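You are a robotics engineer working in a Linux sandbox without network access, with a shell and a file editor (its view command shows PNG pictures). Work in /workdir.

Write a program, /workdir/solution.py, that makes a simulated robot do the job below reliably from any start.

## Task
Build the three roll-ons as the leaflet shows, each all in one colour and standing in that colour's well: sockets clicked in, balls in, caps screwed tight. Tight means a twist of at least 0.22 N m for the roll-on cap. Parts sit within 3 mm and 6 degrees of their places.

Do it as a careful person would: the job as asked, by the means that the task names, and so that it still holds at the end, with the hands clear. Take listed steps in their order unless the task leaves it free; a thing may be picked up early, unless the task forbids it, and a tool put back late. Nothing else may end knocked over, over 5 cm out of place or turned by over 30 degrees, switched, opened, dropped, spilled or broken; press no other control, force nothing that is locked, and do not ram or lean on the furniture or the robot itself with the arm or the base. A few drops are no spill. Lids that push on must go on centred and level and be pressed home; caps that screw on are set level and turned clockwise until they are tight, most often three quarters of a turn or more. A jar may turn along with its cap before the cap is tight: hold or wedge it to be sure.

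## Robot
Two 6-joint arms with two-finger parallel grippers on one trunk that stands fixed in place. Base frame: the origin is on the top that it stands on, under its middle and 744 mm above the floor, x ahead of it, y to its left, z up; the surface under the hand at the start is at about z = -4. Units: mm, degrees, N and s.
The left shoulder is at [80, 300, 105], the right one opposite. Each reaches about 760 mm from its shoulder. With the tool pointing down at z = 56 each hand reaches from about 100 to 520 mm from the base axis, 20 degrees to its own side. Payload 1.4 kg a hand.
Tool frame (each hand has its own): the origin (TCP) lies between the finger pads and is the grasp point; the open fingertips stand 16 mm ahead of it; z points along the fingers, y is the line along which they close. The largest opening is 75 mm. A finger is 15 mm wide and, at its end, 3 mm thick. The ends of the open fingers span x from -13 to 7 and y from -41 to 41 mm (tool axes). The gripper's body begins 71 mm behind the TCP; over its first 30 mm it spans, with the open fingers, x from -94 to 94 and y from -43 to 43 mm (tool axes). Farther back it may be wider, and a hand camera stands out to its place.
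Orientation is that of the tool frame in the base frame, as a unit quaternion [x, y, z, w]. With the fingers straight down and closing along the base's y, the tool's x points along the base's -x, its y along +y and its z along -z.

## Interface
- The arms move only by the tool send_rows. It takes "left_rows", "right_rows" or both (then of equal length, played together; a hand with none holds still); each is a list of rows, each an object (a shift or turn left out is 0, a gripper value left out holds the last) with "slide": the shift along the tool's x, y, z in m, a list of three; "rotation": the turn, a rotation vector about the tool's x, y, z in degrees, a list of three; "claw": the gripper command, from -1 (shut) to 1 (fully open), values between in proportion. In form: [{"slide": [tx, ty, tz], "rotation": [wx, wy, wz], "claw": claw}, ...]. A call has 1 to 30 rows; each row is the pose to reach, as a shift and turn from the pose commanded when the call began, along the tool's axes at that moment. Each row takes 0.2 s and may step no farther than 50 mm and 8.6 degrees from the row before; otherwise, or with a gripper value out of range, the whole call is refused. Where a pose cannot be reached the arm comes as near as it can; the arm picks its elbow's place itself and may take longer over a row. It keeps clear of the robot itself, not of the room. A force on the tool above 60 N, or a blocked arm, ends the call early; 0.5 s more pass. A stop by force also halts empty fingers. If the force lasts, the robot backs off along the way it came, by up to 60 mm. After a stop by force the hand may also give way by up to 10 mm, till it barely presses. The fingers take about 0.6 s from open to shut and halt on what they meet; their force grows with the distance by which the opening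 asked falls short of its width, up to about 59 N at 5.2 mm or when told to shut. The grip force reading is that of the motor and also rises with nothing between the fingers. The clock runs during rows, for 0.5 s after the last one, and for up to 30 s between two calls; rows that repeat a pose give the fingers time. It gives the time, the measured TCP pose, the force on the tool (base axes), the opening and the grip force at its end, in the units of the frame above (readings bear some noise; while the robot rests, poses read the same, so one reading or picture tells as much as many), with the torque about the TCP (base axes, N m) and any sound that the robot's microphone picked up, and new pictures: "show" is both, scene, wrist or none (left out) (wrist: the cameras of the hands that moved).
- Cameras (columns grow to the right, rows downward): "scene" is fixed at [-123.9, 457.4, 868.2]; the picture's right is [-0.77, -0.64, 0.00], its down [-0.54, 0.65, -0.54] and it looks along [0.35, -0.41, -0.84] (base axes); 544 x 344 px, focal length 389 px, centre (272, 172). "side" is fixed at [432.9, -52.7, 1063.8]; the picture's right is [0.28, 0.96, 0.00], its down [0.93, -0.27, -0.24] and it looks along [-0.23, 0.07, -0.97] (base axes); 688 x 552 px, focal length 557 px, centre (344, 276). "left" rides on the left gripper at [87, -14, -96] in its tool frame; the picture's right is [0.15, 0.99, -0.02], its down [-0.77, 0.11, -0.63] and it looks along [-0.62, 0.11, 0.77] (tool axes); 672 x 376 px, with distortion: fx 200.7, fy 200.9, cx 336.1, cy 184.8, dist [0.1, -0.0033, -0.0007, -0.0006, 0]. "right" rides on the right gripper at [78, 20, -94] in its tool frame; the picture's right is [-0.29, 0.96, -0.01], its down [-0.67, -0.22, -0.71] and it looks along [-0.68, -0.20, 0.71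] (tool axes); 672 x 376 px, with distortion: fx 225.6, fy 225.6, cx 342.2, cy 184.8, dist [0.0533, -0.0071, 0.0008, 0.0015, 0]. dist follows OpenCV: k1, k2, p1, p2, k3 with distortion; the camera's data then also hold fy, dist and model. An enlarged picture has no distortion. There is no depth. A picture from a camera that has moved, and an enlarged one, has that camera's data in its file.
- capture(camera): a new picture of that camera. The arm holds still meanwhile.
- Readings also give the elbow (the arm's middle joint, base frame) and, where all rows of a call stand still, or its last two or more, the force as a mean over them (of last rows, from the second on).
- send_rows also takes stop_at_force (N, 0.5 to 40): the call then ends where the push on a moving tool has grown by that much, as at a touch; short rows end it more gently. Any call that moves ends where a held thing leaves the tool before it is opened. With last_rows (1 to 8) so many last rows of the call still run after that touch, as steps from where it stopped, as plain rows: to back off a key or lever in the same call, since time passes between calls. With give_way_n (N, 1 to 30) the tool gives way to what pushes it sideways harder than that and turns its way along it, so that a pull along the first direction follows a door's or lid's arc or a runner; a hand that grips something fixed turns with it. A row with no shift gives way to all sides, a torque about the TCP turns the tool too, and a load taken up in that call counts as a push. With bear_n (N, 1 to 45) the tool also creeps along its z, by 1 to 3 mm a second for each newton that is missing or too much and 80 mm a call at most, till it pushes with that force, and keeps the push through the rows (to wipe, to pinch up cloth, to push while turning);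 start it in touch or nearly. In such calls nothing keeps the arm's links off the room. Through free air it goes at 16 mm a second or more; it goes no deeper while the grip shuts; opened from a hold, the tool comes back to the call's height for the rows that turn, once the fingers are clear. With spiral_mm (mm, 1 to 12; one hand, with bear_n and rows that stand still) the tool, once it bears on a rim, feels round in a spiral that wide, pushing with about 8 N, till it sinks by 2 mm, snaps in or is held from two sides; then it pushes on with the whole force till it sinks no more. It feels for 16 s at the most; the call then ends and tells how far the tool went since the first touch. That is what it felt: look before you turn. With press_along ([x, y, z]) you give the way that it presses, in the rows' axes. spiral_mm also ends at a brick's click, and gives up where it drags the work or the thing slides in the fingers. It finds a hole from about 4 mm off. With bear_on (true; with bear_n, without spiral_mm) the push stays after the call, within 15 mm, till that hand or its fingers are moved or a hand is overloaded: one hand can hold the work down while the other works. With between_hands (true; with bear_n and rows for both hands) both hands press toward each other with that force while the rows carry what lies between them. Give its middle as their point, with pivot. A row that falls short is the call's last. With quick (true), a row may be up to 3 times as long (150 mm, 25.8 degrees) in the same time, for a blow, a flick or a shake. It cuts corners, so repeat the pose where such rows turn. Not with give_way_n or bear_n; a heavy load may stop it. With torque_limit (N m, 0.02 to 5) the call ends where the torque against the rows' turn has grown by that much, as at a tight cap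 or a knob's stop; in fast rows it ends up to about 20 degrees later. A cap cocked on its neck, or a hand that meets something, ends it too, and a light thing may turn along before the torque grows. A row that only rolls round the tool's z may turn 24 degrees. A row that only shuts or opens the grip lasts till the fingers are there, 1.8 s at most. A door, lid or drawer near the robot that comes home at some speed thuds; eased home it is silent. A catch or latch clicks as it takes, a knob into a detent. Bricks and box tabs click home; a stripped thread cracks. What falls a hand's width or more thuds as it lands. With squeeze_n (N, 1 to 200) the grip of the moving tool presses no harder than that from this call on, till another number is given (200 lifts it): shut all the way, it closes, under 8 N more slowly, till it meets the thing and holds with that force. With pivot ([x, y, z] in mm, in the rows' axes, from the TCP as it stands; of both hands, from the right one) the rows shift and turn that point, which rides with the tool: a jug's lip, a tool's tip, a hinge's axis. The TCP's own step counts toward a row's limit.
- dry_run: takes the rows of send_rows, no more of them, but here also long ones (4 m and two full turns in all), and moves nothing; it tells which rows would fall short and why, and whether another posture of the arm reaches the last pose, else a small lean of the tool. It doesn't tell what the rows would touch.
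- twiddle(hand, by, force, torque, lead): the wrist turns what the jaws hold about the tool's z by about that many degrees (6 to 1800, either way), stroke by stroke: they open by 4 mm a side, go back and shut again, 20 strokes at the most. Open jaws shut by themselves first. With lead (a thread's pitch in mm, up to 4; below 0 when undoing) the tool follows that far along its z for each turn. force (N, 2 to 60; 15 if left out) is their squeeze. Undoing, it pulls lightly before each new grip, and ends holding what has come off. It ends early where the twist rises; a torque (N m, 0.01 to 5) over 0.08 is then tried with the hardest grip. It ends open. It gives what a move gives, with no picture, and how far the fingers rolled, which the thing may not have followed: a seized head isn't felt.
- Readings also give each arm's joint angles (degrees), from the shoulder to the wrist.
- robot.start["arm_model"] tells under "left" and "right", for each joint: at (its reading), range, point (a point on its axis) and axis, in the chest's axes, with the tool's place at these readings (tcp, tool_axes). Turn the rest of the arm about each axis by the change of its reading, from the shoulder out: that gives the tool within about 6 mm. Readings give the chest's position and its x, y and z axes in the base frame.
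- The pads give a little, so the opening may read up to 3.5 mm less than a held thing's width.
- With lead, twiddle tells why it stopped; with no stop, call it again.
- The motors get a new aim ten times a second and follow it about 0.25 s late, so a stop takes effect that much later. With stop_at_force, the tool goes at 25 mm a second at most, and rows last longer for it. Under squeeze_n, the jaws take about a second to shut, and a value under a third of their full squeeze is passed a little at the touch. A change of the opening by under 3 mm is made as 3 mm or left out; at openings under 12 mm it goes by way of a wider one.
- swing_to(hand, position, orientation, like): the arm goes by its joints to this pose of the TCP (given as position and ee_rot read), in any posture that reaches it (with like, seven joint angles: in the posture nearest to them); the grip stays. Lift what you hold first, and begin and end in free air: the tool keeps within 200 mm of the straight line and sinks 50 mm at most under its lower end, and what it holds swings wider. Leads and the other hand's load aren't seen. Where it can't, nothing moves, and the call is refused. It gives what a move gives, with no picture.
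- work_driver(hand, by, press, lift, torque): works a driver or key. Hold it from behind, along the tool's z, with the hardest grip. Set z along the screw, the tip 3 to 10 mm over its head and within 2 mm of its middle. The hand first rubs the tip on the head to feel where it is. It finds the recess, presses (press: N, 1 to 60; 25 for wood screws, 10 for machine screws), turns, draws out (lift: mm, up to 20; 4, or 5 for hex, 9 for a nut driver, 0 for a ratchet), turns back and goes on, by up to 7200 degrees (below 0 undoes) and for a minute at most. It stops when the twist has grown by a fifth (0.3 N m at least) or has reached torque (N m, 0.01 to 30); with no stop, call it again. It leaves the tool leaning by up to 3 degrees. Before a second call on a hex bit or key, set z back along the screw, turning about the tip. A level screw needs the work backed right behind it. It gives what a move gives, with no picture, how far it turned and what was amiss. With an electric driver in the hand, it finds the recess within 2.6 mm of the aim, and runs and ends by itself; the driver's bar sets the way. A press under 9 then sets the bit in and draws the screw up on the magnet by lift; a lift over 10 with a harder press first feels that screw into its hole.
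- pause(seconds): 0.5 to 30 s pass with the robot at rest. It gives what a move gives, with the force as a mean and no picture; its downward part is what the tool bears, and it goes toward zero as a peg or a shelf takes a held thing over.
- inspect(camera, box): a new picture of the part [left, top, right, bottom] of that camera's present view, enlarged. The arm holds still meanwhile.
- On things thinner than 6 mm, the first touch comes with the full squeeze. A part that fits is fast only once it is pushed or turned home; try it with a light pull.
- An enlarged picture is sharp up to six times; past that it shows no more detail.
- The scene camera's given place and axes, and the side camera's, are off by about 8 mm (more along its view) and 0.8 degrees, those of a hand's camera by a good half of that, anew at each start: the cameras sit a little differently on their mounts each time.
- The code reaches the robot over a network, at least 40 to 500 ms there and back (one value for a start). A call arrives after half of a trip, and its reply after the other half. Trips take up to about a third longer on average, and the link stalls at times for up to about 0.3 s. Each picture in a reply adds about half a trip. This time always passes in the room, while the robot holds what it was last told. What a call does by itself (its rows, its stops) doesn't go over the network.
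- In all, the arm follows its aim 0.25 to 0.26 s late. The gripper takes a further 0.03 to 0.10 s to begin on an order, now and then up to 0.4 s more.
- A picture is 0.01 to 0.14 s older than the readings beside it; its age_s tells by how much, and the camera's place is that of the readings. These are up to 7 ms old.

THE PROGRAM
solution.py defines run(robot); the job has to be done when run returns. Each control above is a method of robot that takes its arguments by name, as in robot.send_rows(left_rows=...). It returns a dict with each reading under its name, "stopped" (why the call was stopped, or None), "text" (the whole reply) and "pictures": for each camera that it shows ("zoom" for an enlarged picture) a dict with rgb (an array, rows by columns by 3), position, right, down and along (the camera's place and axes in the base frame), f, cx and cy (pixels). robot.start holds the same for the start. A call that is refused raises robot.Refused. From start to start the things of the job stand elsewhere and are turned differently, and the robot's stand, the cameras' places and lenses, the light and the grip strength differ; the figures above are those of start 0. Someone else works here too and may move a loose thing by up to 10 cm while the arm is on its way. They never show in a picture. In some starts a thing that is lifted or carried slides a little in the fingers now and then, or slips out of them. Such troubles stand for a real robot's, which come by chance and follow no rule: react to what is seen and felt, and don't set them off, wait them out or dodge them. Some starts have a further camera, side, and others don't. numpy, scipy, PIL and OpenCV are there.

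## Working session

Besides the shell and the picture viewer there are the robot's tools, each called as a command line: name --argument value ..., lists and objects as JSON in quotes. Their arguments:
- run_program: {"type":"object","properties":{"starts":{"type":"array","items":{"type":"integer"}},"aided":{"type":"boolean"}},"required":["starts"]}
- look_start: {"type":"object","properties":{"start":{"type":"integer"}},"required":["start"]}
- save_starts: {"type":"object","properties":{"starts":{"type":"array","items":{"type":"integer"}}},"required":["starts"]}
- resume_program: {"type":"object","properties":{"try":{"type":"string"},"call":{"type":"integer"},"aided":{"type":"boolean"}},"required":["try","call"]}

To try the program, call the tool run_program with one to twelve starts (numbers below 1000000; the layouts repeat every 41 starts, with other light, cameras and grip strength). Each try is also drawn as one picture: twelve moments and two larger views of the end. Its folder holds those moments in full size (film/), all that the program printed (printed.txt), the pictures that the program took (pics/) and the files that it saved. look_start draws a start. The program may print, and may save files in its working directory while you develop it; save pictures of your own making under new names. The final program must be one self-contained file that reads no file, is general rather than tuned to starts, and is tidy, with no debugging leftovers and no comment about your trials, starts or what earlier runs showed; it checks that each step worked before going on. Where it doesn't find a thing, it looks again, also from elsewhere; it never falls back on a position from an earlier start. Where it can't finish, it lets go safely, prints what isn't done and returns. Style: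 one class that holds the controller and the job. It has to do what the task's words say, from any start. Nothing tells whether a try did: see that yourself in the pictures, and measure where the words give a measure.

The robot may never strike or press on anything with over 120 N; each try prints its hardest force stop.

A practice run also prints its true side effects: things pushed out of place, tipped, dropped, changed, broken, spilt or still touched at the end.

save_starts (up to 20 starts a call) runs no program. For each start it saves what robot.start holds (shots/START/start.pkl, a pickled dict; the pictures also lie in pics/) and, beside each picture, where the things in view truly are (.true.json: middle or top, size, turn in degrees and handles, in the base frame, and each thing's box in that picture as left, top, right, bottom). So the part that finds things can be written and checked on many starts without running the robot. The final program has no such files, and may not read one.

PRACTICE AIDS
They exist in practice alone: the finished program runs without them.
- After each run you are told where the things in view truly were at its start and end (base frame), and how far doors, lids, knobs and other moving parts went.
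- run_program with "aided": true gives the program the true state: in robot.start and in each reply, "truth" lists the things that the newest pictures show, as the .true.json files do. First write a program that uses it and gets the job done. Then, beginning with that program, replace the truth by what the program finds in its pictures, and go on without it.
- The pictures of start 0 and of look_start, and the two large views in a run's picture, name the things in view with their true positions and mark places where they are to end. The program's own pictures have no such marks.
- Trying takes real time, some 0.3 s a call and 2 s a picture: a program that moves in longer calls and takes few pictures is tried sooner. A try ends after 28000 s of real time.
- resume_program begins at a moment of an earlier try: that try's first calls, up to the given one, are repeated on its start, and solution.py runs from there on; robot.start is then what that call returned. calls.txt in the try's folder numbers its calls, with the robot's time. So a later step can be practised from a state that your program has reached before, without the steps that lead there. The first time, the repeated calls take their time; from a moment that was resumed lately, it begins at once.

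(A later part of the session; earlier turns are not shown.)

```bash
cd /workdir && cat mk.sh && cat o.sh && wc -l src/*.py && ./o.sh 026 | cut -c1-200 | head -120
```

```text
#!/bin/bash
# mk.sh [main.py [run_start tag]]
cd /workdir/src; cat a_head.py b_arm.py c_see.py d_job.py e_run.py > ../core.py
if [ -n "$1" ]; then cat ../core.py dev.py $1 > ../solution.py; else cp ../core.py ../solution.py; fi
cat ../core.py dev.py > ../devcore.py
cd ..
if [ -n "$2" ]; then python3 - $2 $3 <<'P'
import sys,base64,zlib
from viz import *
sn=[s for s in getlog(sys.argv[1])[0] if s['k']=='mark' and sys.argv[2] in(s['tag'],str(s['n']))][-1]
open('solution.py','a').write('\nSTATE=%r\nN0=%d\n'%(base64.b64encode(zlib.compress(sn['state'])),sn['n']));print('resume at call',sn['n'])
P
fi
python3 -m py_compile solution.py
#!/bin/bash
# o.sh runglob : short digest
for d in runs/$1*; do echo "== ${d#runs/} $(grep -oE "^#.*(NOT )?DONE$" $d/out.txt)"; grep -E "^#.*(ERR|TEXT)|^[A-Za-z.]*Error" $d/out.txt | sed -E 's/stops so far: [0-9]+( \| )?//' | grep -vE "heard: snap$|TEXT $|ERR [a-z_]* (stopped in|the arm fell)" | sed -E 's/ out of reach, approached as far as the arm can//; s/; the commanded pose.*//; s/^(#[0-9]+) [0-9.]+ (ERR advance|TEXT)/\1/' | cut -c1-${2:-130} | awk '{k=$0;sub(/^#[0-9]+/,"",k);gsub(/[0-9.]+/,"",k); if(k==p){printf " %s",$1}else{printf "%s%s",(NR>1?"\n":""),$0};p=k}END{if(NR)print ""}' | head -${3:-12}; done
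   192 src/a_head.py
   403 src/b_arm.py
   482 src/c_see.py
   655 src/d_job.py
    92 src/dev.py
     3 src/e_run.py
     2 src/m0.py
    22 src/m1.py
     3 src/m2.py
    31 src/m3.py
    27 src/m4.py
    26 src/m5.py
    25 src/m6.py
    33 src/m7.py
  1996 total
== 026_start1043 #686 1043.0 DONE
== 026_start2011 #602 937.9 DONE
== 026_start30 #628 1076.2 DONE
== 026_start31 #628 1008.3 DONE
#227 stopped in row 2 (left hand): the held thing left the tool
#274 the pink cap is not to be seen
== 026_start32 #637 1082.8 DONE
#248 stopped in row 1 (right hand): the held thing left the tool
#310 it does not go on
== 026_start33 #622 1032.8 DONE
== 026_start34 #662 1006.1 DONE
#111 something has been moved
== 026_start35 #675 1069.5 DONE
#342 stopped in row 6 (left hand): the held thing left the tool
== 026_start36 #659 982.9 DONE
== 026_start38 #643 1082.0 DONE
== 026_start49 #626 1119.1 DONE
#586 stopped in row 12 (left hand): the torque grew by the amount asked
== 026_start87 #692 1101.7 DONE
#558 it sits askew
```

```bash
cd /workdir && cat src/a_head.py src/b_arm.py
```

```text
"""Builds three roll-ons in the leaflet's order: bottles, sockets, balls, caps.

The hand cameras match the parts' outlines to their known shapes. One Kalman filter holds the
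parts' places, their common size and each arm's error, so every picture also calibrates the arm.
The arms are driven joint by joint, with offsets for friction and for the force that is wanted.
Lengths are in mm, angles in radians, forces in N and torques in N m.
"""
from collections import Counter
from itertools import product
from types import SimpleNamespace as Record

import cv2
import numpy as np
from numpy.linalg import inv, norm
from scipy.spatial.transform import Rotation

DEG = np.pi / 180
UP = np.array([0.0, 0.0, 1.0])
JOINTS = [0, 1, 3, 4, 5, 6]
STIFFNESS = np.array([80.0, 80.0, 80.0, 10.0, 10.0, 10.0])
DRAG = np.array([0.25, 0.7, 0.6, 0.5, 0.35, 0.45]) * DEG
COLOURS = ("pink", "green", "blue")
TRAY_FLOOR = 4.3
PITCH = 4.0
TIGHT = 0.47
TRIES = 10
BEST_MERIT = 34
ROLLS = np.arange(105, -106, -15) * DEG

# Half sections at size 1: radius, height, and whether the face up to the next corner is coloured.
SHAPES = {
    "well": np.array([(39, 27.2, 0), (33.8, 27.2, 1), (33.8, 29, 1), (25.3, 29, 1), (23.85, 27.5, 1),
                      (23.85, 8.4, 0), (0, 8.4, 0)]),
    "bottle": np.array([(0, 0, 1), (22.6, 0, 1), (23.2, 0.5, 1), (23.5, 26, 0), (23.5, 49.5, 1),
                        (23.25, 52.8, 1), (20.8, 56.9, 1), (20.7, 69, 1), (20.4, 69.4, 1),
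                        (0, 69.4, 1)]),
    "socket": np.array([(11.9, 0, 1), (16.2, 0, 1), (16.85, 0.65, 1), (16.85, 8.2, 1),
                        (20.35, 8.2, 1), (20.55, 24.8, 1), (20.1, 25.3, 1), (17.6, 25.3, 1),
                        (17.6, 17.5, 1), (11.9, 11, 1), (11.9, 0, 1), (12, 0, 1)]),
    "ball": np.array([(17 * np.sin(a), 17 - 17 * np.cos(a), 1) for a in np.linspace(0, np.pi, 17)]),
    "cap": np.array([(0, 0, 1), (24.9, 0, 1), (24.8, 31.8, 1), (23.8, 32.4, 1), (23.65, 38.7, 1),
                     (19.5, 44.4, 1), (11, 47.5, 1), (0, 48, 1)]),
}
RADIUS = {kind: shape[shape[:, 2] > 0, 0].max() for kind, shape in SHAPES.items()}
HEIGHT = {kind: shape[:, 1].max() for kind, shape in SHAPES.items()}

# For each part: what takes it; the height of its foot there when home, when loosely set and when
# just clear; how well it must be centred, and how much too high it may look when home; the height
# at which it is gripped, how far ahead of the TCP that is, and the squeeze; the hardest push and
# the turn that it gets in that grip.
FITS = {
    "bottle": Record(on="well", seat=8.8, rest=8.8, mouth=29.0, within=0.9, proud=2.4,
                     grip=43.0, ahead=4.0, squeeze=40, push=0, sweep=0),
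    "socket": Record(on="bottle", seat=61.3, rest=67.0, mouth=69.4, within=0.7, proud=1.8,
                     grip=19.0, ahead=9.0, squeeze=55, push=54, sweep=0),
    "ball": Record(on="socket", seat=5.0, rest=10.2, mouth=25.0, within=1.5, proud=1.5,
                   grip=17.0, ahead=10.0, squeeze=20, push=0, sweep=0),
    "cap": Record(on="bottle", seat=57.0, rest=64.7, mouth=87.0, within=0.9, proud=0.9,
                  grip=29.0, ahead=4.0, squeeze=40, push=12, sweep=60 * DEG),
}


def unit(v):
    return v / np.maximum(norm(v, axis=-1, keepdims=True), 1e-12)


def turn(vector):
    return cv2.Rodrigues(np.array(vector, float))[0]


def turn_vector(matrix):
    return Rotation.from_matrix(matrix).as_rotvec()


def turn_between(a, b):
    """The smallest turn that takes the unit vector a to b."""
    axis = np.cross(a, b)
    return turn(unit(axis) * np.arctan2(norm(axis), a @ b))


def pose(rotation=np.eye(3), place=(0, 0, 0)):
    out = np.eye(4)
    out[:3, :3], out[:3, 3] = rotation, place
    return out


def raised(frame, height):
    return pose(place=UP * height) @ frame


def backed(tool, distance):
    return tool @ pose(place=-UP * distance)


def screwed(tool, frame, angle, lead):
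    """A pose turned about a frame's z, and moved along it by lead for each turn."""
    return frame @ pose(turn(UP * angle), UP * lead * angle / (2 * np.pi)) @ inv(frame) @ tool


def carry(frame, points):
    return np.asarray(points) @ frame[:3, :3].T + frame[:3, 3]


def screws(axes, points):
    """Columns of (shift at the origin, turn) for unit turns about the given lines."""
    return np.vstack([np.cross(points, axes).T, axes.T])


def misses(sights, planes):
    """The angles by which lines of sight miss planes, and their change with the lines' ends."""
    far = norm(sights, axis=1, keepdims=True)
    angles = (sights * planes).sum(1, keepdims=True) / far
    return angles[:, 0], (planes - angles * sights / far) / far


def revolve(section, angles):
    radius, height = np.transpose(section)
    return np.c_[radius * np.cos(angles), radius * np.sin(angles), height + 0 * angles]


def outline(shape, eye, step):
    """Points, tangents and outward directions where a shape's colour ends, seen from eye."""
    edges = np.diff(shape[:, :2], axis=0)
    along = unit(edges)
    normal = np.c_[along[:, 1], -along[:, 0]]
    off, bearing = max(np.hypot(eye[0], eye[1]), 1e-6), np.arctan2(eye[1], eye[0])
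    found = []
    for j, (radius, height, coloured) in enumerate(shape[:-1]):
        count = int(round(norm(edges[j]) / step))
        if coloured and count and normal[j, 0] > 1e-3:
            limb = (radius - normal[j, 1] * (eye[2] - height) / normal[j, 0]) / off
            if abs(limb) < 1:
                section = shape[j, :2] + np.outer((np.arange(count) + 0.5) / count, edges[j])
                for side in (-1, 1):
                    angles = np.full(count, bearing + side * np.arccos(limb))
                    found.append([revolve(v, angles) for v in (section, along[j], normal[j])])
        if j == 0:
            continue
        angles = np.arange(0, 2 * np.pi, step / radius)
        before, after = (n[0] * (off * np.cos(angles - bearing) - radius) + n[1] * (eye[2] - height)
                         > 0 for n in normal[j - 1:j + 1])
        if coloured != shape[j - 1, 2]:
            angles, outward = angles[before & after], -along[j - 1] if coloured else along[j]
        elif coloured and along[j - 1] @ normal[j] > 0:
            angles, outward = angles[before != after], normal[j - 1] + normal[j]
        else:
            continue
        found.append([revolve(shape[j, :2], angles), revolve((1, 0), angles + np.pi / 2),
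                      revolve(outward, angles)])
    return [np.vstack(column) for column in zip(*found)]


def is_crisp(kind, heights, eye, pixel):
    """Which points of an outline show as a sharp change of colour. From afar a bottle's lettering
    blurs into the band below it, and from the side a cap's top mirrors the room."""
    if kind == "bottle" and pixel > 0.5:
        return heights != 26
    if kind == "cap" and eye[2] - HEIGHT["cap"] < 0.55 * np.hypot(eye[0], eye[1]):
        return heights < 43
    return np.ones(len(heights), bool)


def first_hit(shape, eye, rays):
    """For each ray, the distance to a shape and whether the face that it meets is coloured."""
    (r0, z0, coloured), (r1, z1, _) = shape[:-1].T[:, :, None], shape[1:].T[:, :, None]
    z1 = np.where(z1 == z0, z0 + 0.02, z1)
    slope = (r1 - r0) / (z1 - z0)
    radius = r0 + slope * (eye[2] - z0)
    a = (rays[:, :2] ** 2).sum(1) - (slope * rays[:, 2]) ** 2
    b = rays[:, :2] @ eye[:2] - radius * slope * rays[:, 2]
    with np.errstate(all="ignore"):
        root = np.sqrt(b * b - a * (eye[:2] @ eye[:2] - radius ** 2))
        far = np.array([-b - root, -b + root]) / a
        height = eye[2] + far * rays[:, 2]
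        far = np.where((far > 0) & ((height - z0) * (height - z1) <= 0), far, np.inf).min(0)
    return far.min(0), coloured[far.argmin(0), 0] > 0


def hand_blocks(opening):
    """The fingers and the gripper's body as blocks of eight corners in the tool frame."""
    levels = [(16, -6, 5, 3), (0, -19, 7, 8), (-20, -38, 8, 15), (-44, -68, 9, 25),
              (-55, -94, 10, 27), (-71, -94, 10, 27)]
    blocks = []
    for side in (-1, 1):
        rings = [[(x, side * (opening / 2 + y), z) for x in (back, front) for y in (0, thick)]
                 for z, back, front, thick in levels]
        blocks += [a + b for a, b in zip(rings, rings[1:])]
    for xs, half, zs in (((-94, 10), 46, (-62, -100)), ((-78, -12), 33, (-100, -170))):
        blocks.append([(x, y, z) for z in zs for x in xs for y in (-half, half)])
    return np.array(blocks, float)


class RollOnJob:
    """Controller and job. A step that goes wrong raises RuntimeError and is tried again."""

    def __init__(self, robot):
        self.robot = robot
        self.state, self.cover = np.zeros(0), np.zeros((0, 0))
        self.size_at = self.unknowns([0.07], [0.94])[0]
        self.table_at = self.unknowns([6.0], [-4.0])[0]
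        self.arms = [self.make_arm(name) for name in ("left", "right")]
        self.parts = [self.make_part(kind, "white" if kind == "ball" else colour)
                      for kind in SHAPES for colour in COLOURS]
        self.heard, self.vacant = "", []
        self.read(robot.start)
        for arm in self.arms:
            arm.aim = self.forward(arm, arm.q)[0]
            arm.view = self.make_view(robot.start["pictures"][arm.name])
            arm.mount = inv(arm.aim) @ arm.view.pose
            tool, moves = self.frame(arm)
            rows = moves[:3] + np.cross(moves[3:].T, tool[:3, 3]).T
            self.state, self.cover = self.weigh(self.state, rows / 5, np.zeros(3))

    # ---- What is known about the arms and the parts ----

    def unknowns(self, spreads, values=0.0):
        """Adds unknowns to the filter and returns their indices."""
        count, new = len(self.state), len(spreads)
        self.state = np.r_[self.state, np.zeros(new) + values]
        self.cover = np.diag(np.r_[np.diag(self.cover), np.square(spreads)])
        return count + np.arange(new)

    def forget(self, at, spreads, values=0.0):
        self.state[at] = values
        self.cover[at, :] = self.cover[:, at] = 0
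        self.doubt(at, spreads)

    def doubt(self, at, spreads):
        self.cover[at, at] += np.square(spreads)

    def weigh(self, prior, rows, errors):
        """One step of the iterated filter, for errors and their rows in units of their noise."""
        weight = rows.T @ rows
        cover = np.linalg.solve(np.eye(len(prior)) + self.cover @ weight, self.cover)
        cover = (cover + cover.T) / 2
        return prior + cover @ (weight @ (self.state - prior) - rows.T @ errors), cover

    def pin(self, at, noise, values=0.0):
        """Weighs in that some unknowns have the given values."""
        rows = np.eye(len(self.state))[at] / np.c_[noise]
        self.state, self.cover = self.weigh(self.state, rows, (self.state[at] - values) / noise)

    @property
    def size(self):
        return self.state[self.size_at]

    @property
    def table(self):
        return self.state[self.table_at]

    def make_arm(self, name):
        model, chest = self.robot.start["arm_model"][name], self.robot.start["chest position"]
        axes = Rotation.from_matrix(np.transpose(model["tool_axes"])).as_matrix()
        arm = Record(name=name, zero=np.array(model["at"])[JOINTS] * DEG,
                     limits=np.array(model["range"])[JOINTS].T * DEG,
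                     points=np.array(model["point"])[JOINTS] + chest,
                     axes=unit(np.array(model["axis"])[JOINTS]),
                     tool=pose(axes, np.add(model["tcp"], chest)),
                     bias=np.zeros(6), drag=DRAG.copy(), way=np.zeros(6), play=np.zeros(6))
        square = np.array([0, 20, 80, 80, 90, 0]) * DEG
        arm.tool, arm.axes, arm.points = self.forward(arm, square)
        arm.zero = square
        arm.side = np.sign(arm.points[0, 1])
        arm.speckles, arm.wall = [], np.array([0, arm.side, 0, np.inf])
        arm.base_at = self.unknowns([15, 15, 8, 0.8 * DEG, 0.8 * DEG, 0])
        # Each joint's error: constant, by weight, by angle and by the side of its play.
        arm.joints_at = self.unknowns(DEG * np.r_[0.6, 1, 1, 4, 3, 4, 0, 0.2, 0.3, 0.5, 0.5, 0.3,
                                                  [0.4] * 6, [0.12] * 6]).reshape(4, 6)
        arm.rest_at = self.unknowns([0] * 6)
        arm.mount_at = self.unknowns([4, 4, 7] + [0.5 * DEG] * 3)
        return arm

    def make_part(self, kind, colour):
        """A part is on nothing (not found), on "table", on an arm or on another part."""
        return Record(kind=kind, colour=colour, number=len(self.state), on=None, lie=np.eye(3),
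                      seen=False, first_eye=None, last_place=None, plan=None, threaded=False,
                      home=False, tried=Counter(), at=self.unknowns([0] * 6))

    def part(self, kind, colour):
        return next(p for p in self.parts if p.kind == kind and p.colour == colour)

    def wells(self):
        return [p for p in self.parts if p.kind == "well" and p.on]

    def held(self, arm):
        return next((p for p in self.parts if p.on is arm), None)

    def stack(self, part):
        """A part and all that sits on it, but for what a cap covers."""
        above = [p for p in self.parts if p.on is part]
        return [part] + (self.stack(above[-1]) if above else [])

    def placed(self, *bases):
        """The parts on the table and in the hands, or on some of these."""
        return [p for root in self.parts if root.on in (bases or ("table", *self.arms))
                for p in self.stack(root)]

    def shifted(self, frame, moves, at):
        """A frame moved by six of the unknowns, and how it moves with all of them."""
        out = frame @ pose(turn(self.state[at[3:]]), self.state[at[:3]])
        moves[:3, at[:3]] += frame[:3, :3]
        moves[:, at[3:]] += screws(frame[:3, :3].T, out[:3, 3])
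        return out, moves

    def frame(self, thing, q=None):
        """The true pose of a tool or a part, and how it moves with the unknowns."""
        if thing not in self.arms:
            frame, moves = self.shifted(*self.seat(thing.kind, thing.on), thing.at)
            return frame @ pose(thing.lie), moves
        q = thing.q if q is None else q
        tool, axes, points = self.forward(thing, q)
        middles = np.array([points[0], (points[1] + points[2]) / 2, (points[2] + points[3]) / 2,
                            points[4], points[5], carry(tool, (-40, 0, -100))])
        weights = np.triu(np.tile([0, 14, 10, 4.5, 4, 7], (6, 1))) / 1000
        levers = weights @ middles - weights.sum(1)[:, None] * points
        causes = np.array([np.ones(6), np.cross(levers, axes)[:, 2], q - thing.zero, thing.play])
        base, moves = self.shifted(pose(place=points[0]), np.zeros((6, len(self.state))),
                                   thing.base_at)
        base = base @ pose(place=-points[0])
        tool, axes, points = self.forward(thing, q + (causes * self.state[thing.joints_at]).sum(0))
        moves[:, thing.joints_at] = screws(axes @ base[:3, :3].T,
                                           carry(base, points))[:, None] * causes
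        return self.shifted(base @ tool, moves, thing.rest_at)

    def seat(self, kind, on):
        """The pose from which a part's place counts, and how it moves with the unknowns."""
        if on in self.arms:
            return self.frame(on)
        if on == "table":
            moves = np.zeros((6, len(self.state)))
            moves[2, self.table_at] = 1
            return pose(place=UP * self.table), moves
        frame, moves = self.frame(on)
        moves[:3, self.size_at] += frame[:3, 2] * FITS[kind].seat
        return frame @ pose(place=UP * FITS[kind].seat * self.size), moves

    def camera(self, arm, q=None):
        tool, moves = self.frame(arm, q)
        return self.shifted(tool @ arm.mount, moves, arm.mount_at)

    def where(self, thing, q=None):
        return self.frame(thing, q)[0]

    def middle(self, part):
        return carry(self.where(part), UP * HEIGHT[part.kind] * self.size / 2)

    def put(self, part, on, frame, spreads, tilt):
        """Notes that a part is now on something else, at about the given pose."""
        if part.kind == "ball":
            centre = UP * RADIUS["ball"] * self.size
            frame, tilt = pose(place=carry(frame, centre) - centre), 0
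            spreads = np.multiply(spreads, on not in self.parts)
        local = inv(self.seat(part.kind, on)[0]) @ frame
        part.on, part.lie = on, local[:3, :3]
        self.forget(part.at, np.r_[spreads, [tilt * DEG] * 3], np.r_[local[:3, 3], 0, 0, 0])

    def put_on(self, part, target, sunk=False):
        """Notes that a part now rests on what takes it, or has sunk into it."""
        fit, play = FITS[part.kind], 0.5 if part.kind == "cap" else 2
        height = 0 if sunk else (fit.rest - fit.seat) * self.size
        self.put(part, target, raised(self.seat(part.kind, target)[0], height), (play, play, 4),
                 2 * play)

    # ---- Kinematics ----

    @staticmethod
    def forward(arm, q):
        """The tool's pose and the joints' axes and points, as the motors have them."""
        chain, axes, points = np.eye(4), [], []
        for axis, point, angle in zip(arm.axes, arm.points, q - arm.zero):
            axes.append(chain[:3, :3] @ axis)
            points.append(carry(chain, point))
            rotation = turn(axis * angle)
            chain = chain @ pose(rotation, point - rotation @ point)
        return chain @ arm.tool, np.array(axes), np.array(points)

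    @staticmethod
    def backward(arm, goal):
        """The joint angles for a pose as the motors have it, or None if it is too far."""
        wrist = np.r_[arm.points[5, :2], arm.points[4, 2]]
        motion = goal @ inv(arm.tool)
        x, y, z = carry(motion, wrist) - arm.points[0]
        swing = np.arctan2(y, x)
        rest = turn(-swing * UP) @ motion[:3, :3]
        pitch, roll = np.arctan2(rest[0, 2], rest[2, 2]), np.arctan2(rest[1, 0], rest[1, 1])
        base, shoulder, elbow, fourth, wrist = (p[2] + 1j * p[0] for p in (*arm.points[:4], wrist))
        span = base + z + 1j * np.hypot(x, y) - (wrist - fourth) * np.exp(1j * pitch) - shoulder
        upper, fore = elbow - shoulder, fourth - elbow
        bend = (abs(span) ** 2 - abs(upper) ** 2 - abs(fore) ** 2) / (2 * abs(upper * fore))
        if abs(bend) > 0.95:
            return None
        third = np.arccos(bend) - np.angle(fore / upper)
        second = np.angle(span / (upper + fore * np.exp(1j * third)))
        angles = [swing, second, third, pitch - second - third,
                  -np.arcsin(np.clip(rest[1, 2], -1, 1)), roll]
        return arm.zero + np.sign(arm.axes.sum(1)) * angles

    def solve(self, arm, goal, margin=1.5 * DEG, rounds=3):
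        """The joint readings at which the tool truly has a pose, or None."""
        aim = goal
        q = self.backward(arm, aim)
        for _ in range(rounds):
            if q is not None:
                aim = aim @ inv(self.where(arm, q)) @ goal
                q = self.backward(arm, aim)
        if q is None or self.leeway(arm, q) < margin:
            return None
        return q

    @staticmethod
    def leeway(arm, q):
        """How far the joints are from their ends and the wrist from its dead point."""
        return min((q - arm.limits[0]).min(), (arm.limits[1] - q).min(),
                   72 * DEG - abs(q[4] - 90 * DEG))

    @staticmethod
    def bearing(arm, point):
        return np.arctan2(point[1] - arm.points[0, 1], point[0] - arm.points[0, 0])

    def attitude(self, arm, point, lean, roll):
        """Fingers down, leant away from the arm's base, then turned about the vertical."""
        heading = turn(UP * (self.bearing(arm, point) + roll))
        return heading @ turn((0, -lean, 0)) @ np.diag([-1.0, 1.0, -1.0])

    def solve_near(self, arm, goal):
        """Like solve, but the tool leans outward and draws in as far as the reach demands."""
        heading = turn(UP * self.bearing(arm, goal[:3, 3]))
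        for step in range(60):
            lean = turn(-heading[:, 1] * min(step, 25) * 2 * DEG)
            place = goal[:3, 3] - heading[:, 0] * max(step - 10, 0) * 4
            q = self.solve(arm, pose(lean @ goal[:3, :3], place), rounds=2)
            if q is not None:
                return q
        raise RuntimeError("a pose is out of reach")

    # ---- Moving ----

    def read(self, reply):
        self.heard += reply["text"]
        for arm in self.arms:
            q = np.array(reply[arm.name + "_joint angles"])[JOINTS] * DEG
            tool, axes, points = self.forward(arm, q)
            rows = np.cross(axes, tool[:3, 3] - points).T
            arm.q = q + rows.T @ np.linalg.solve(rows @ rows.T + 200 ** 2 * np.eye(3),
                                                 reply[arm.name + "_position"] - tool[:3, 3])
            arm.opening = reply[arm.name + "_grip_width"]
            arm.force = np.array(reply[arm.name + "_ft_force"])
            arm.torque = np.array(reply[arm.name + "_torque"])

    def anchor(self, arm):
        """Sets the commanded pose, from which all rows count, to where the tool is."""
        arm.aim_q = np.clip(arm.q, arm.limits[0] + DEG, arm.limits[1] - DEG)
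        arm.aim = self.forward(arm, arm.aim_q)[0]
        try:
            self.read(self.robot.swing_to(
                hand=arm.name, position=arm.aim[:3, 3].tolist(),
                orientation=Rotation.from_matrix(arm.aim[:3, :3]).as_quat().tolist(),
                like=np.insert(arm.q / DEG, 2, 0).tolist()))
        except self.robot.Refused:
            pass

    def divide(self, arm, path, step, angle):
        """The joint path after its first entry, in pieces of at most step and angle."""
        tools, out = [self.forward(arm, q)[0] for q in path], []
        for a, b, here, there in zip(path, path[1:], tools, tools[1:]):
            motion = inv(here) @ there
            count = max(norm(motion[:3, 3]) / step, norm(turn_vector(motion[:3, :3])) / angle,
                        np.abs(b - a).max() / (1.3 * angle))
            out += list(np.linspace(a, b, int(count) + 2)[1:])
        return out

    def command(self, arm, aims, opening=None, **options):
        """Sends the motors through the given joint aims."""
        aims = [np.clip(q, arm.limits[0] + 0.5 * DEG, arm.limits[1] - 0.5 * DEG) for q in aims]
        aims = self.divide(arm, [arm.aim_q] + aims, 42, 7.5 * DEG)
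        grip = {} if opening is None else {"claw": float(np.clip(opening / 37.5 - 1, -1, 1))}
        for first in range(0, len(aims), 30):
            rows, origin = [], inv(arm.aim)
            for q in aims[first:first + 30]:
                motion = origin @ self.forward(arm, q)[0]
                rows.append({"slide": (motion[:3, 3] / 1000).tolist(),
                             "rotation": (turn_vector(motion[:3, :3]) / DEG).tolist(), **grip})
            reply = self.robot.send_rows(**{arm.name + "_rows": rows}, **options)
            self.read(reply)
            arm.aim_q, arm.aim = q, self.forward(arm, q)[0]
            if reply["stopped"] or "out of reach" in reply["text"]:
                self.anchor(arm)
                raise RuntimeError(reply["stopped"] or "the arm fell short")

    def follow(self, arm, path, free=True, load=None, **options):
        """Moves along a joint path, leading each joint by its friction, which free moves teach.
        A load is a point and the force to exert there."""
        start = last = arm.q
        aims = []
        for q in self.divide(arm, [start] + list(path), 32, 6 * DEG):
            arm.way = np.clip(arm.way + (q - last) / (0.05 * DEG), -1, 1)
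            aims.append(q + arm.bias + arm.way * arm.drag + (self.push(arm, q, *load) if load else 0))
            last = q
        self.command(arm, aims + aims[-1:], **options)
        far = np.abs(last - start) > 2 * DEG
        arm.play = np.where(far, arm.way, np.clip(arm.play + (arm.q - start) / (0.2 * DEG), -1, 1))
        if free:
            short = np.clip(last - arm.q, -DEG, DEG)
            if far.any():
                arm.bias += 0.8 * short
                arm.drag += 0.1 * arm.way * short + 0.1 * (DRAG - arm.drag)
            else:
                arm.bias += 0.4 * short
                arm.drag += 0.4 * arm.way * short
            arm.bias = np.clip(arm.bias, -2.5 * DEG, 2.5 * DEG)
            arm.drag = np.clip(arm.drag, 0.3 * DRAG, 2.2 * DRAG)

    def line(self, arm, goal, piece=10):
        """The joint path that takes the tool straight to a pose."""
        here = self.where(arm)
        shift, swing = goal[:3, 3] - here[:3, 3], turn_vector(goal[:3, :3] @ here[:3, :3].T)
        count = int(max(norm(shift) / piece, norm(swing) / (5.5 * DEG)))
        return [self.solve_near(arm, pose(turn(swing * t) @ here[:3, :3], here[:3, 3] + shift * t))
                for t in np.linspace(0, 1, count + 2)[1:]]

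    def settle(self, arm, goal, within, tries=3):
        """Corrects the tool's pose till it is near enough; says whether it is."""
        for left in range(tries, -1, -1):
            here = self.where(arm)
            off = norm((goal[:3, 3] - here[:3, 3]) * (1, 1, 0.5))
            if off < within and norm(turn_vector(goal[:3, :3] @ here[:3, :3].T)) < DEG:
                return True
            if left:
                self.follow(arm, self.line(arm, goal))
        return False

    def grip(self, arm, opening, **options):
        self.command(arm, [arm.aim_q] * 2, opening, **options)

    def relax(self, arm):
        """Lets the arm stop pushing on whatever it touches."""
        arm.way = np.zeros(6)
        self.attempt(self.command, arm, list(np.linspace(arm.aim_q, arm.q + arm.bias, 4)[1:]))

    def gap_to(self, plane, arm, q):
        """The room between a plane (normal and offset) and an arm's hand, wrist and elbow."""
        tool, (read, _, points) = self.where(arm, q), self.forward(arm, q)
        hand = carry(tool, self.hand_points(arm, 70)) @ plane[:3]
        joints = carry(tool @ inv(read), points[2:]) @ plane[:3] + 55
        return plane[3] - max(hand.max(), joints.max())

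    def shun_wall(self, arm, q):
        """The joint angles q, swung inward as far as the wall demands."""
        for _ in range(40):
            if self.gap_to(arm.wall, arm, q) > 20:
                break
            q = q - np.eye(6)[0] * arm.side * arm.axes[0, 2] * 2 * DEG
        return q

    def climb(self, arm, q, floor):
        """The joint path from q straight up till the hand and its load are above a height."""
        tool, body, path = self.where(arm, q), self.hand_points(arm, 75, self.held(arm)), [q]
        for height in range(12, 240, 12):
            if carry(self.where(arm, path[-1]), body)[:, 2].min() >= floor:
                break
            path.append(self.solve_near(arm, raised(tool, height)))
        return path[:-1:2] + path[-1:]

    def travel(self, arm, q, opening=None):
        """Goes up, across above all the parts, and down to the joint angles q."""
        tops = [self.middle(p)[2] + HEIGHT[p.kind] * self.size / 2 for p in self.placed("table")]
        floor = max(tops + [self.table + 78]) + 14
        body = self.hand_points(arm, 75, self.held(arm))
        for more in (0, 10, 20, 40):
            out, back = self.climb(arm, arm.q, floor + more), self.climb(arm, q, floor + more)
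            count = int(np.abs(back[-1] - out[-1]).max() / (7.5 * DEG)) + 2
            across = [self.shun_wall(arm, mid) for mid in np.linspace(out[-1], back[-1], count)[1:-1]]
            if all(carry(self.where(arm, mid), body)[:, 2].min() > floor - 4 for mid in across):
                break
        if opening is not None and abs(opening - arm.opening) > 3:
            if len(out) > 1:
                self.follow(arm, out[1:])
            out = []
            self.grip(arm, opening)
        self.follow(arm, out[1:] + across + back[::-1])

    def park(self, arm, *parts):
        """Draws an arm back and turns it away from the holder and from the given parts."""
        away = max([arm.side * self.bearing(arm, self.middle(part)) + 45 * DEG
                    for part in (*self.wells(), *parts)] + [0])
        q = self.lookout(arm, arm.side * away, 165)
        if np.abs(q - arm.q).max() > 8 * DEG:
            self.travel(arm, q)

    def lookout(self, arm, bearing, distance, lean=0.0, roll=0.0, height=155):
        heading = turn(UP * np.clip(bearing, -70 * DEG, 70 * DEG))
        place = np.r_[arm.points[0, :2], self.table] + heading @ (distance, 0, height)
        goal = pose(self.attitude(arm, place, lean, roll), place)
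        return self.shun_wall(arm, self.solve_near(arm, goal))
```

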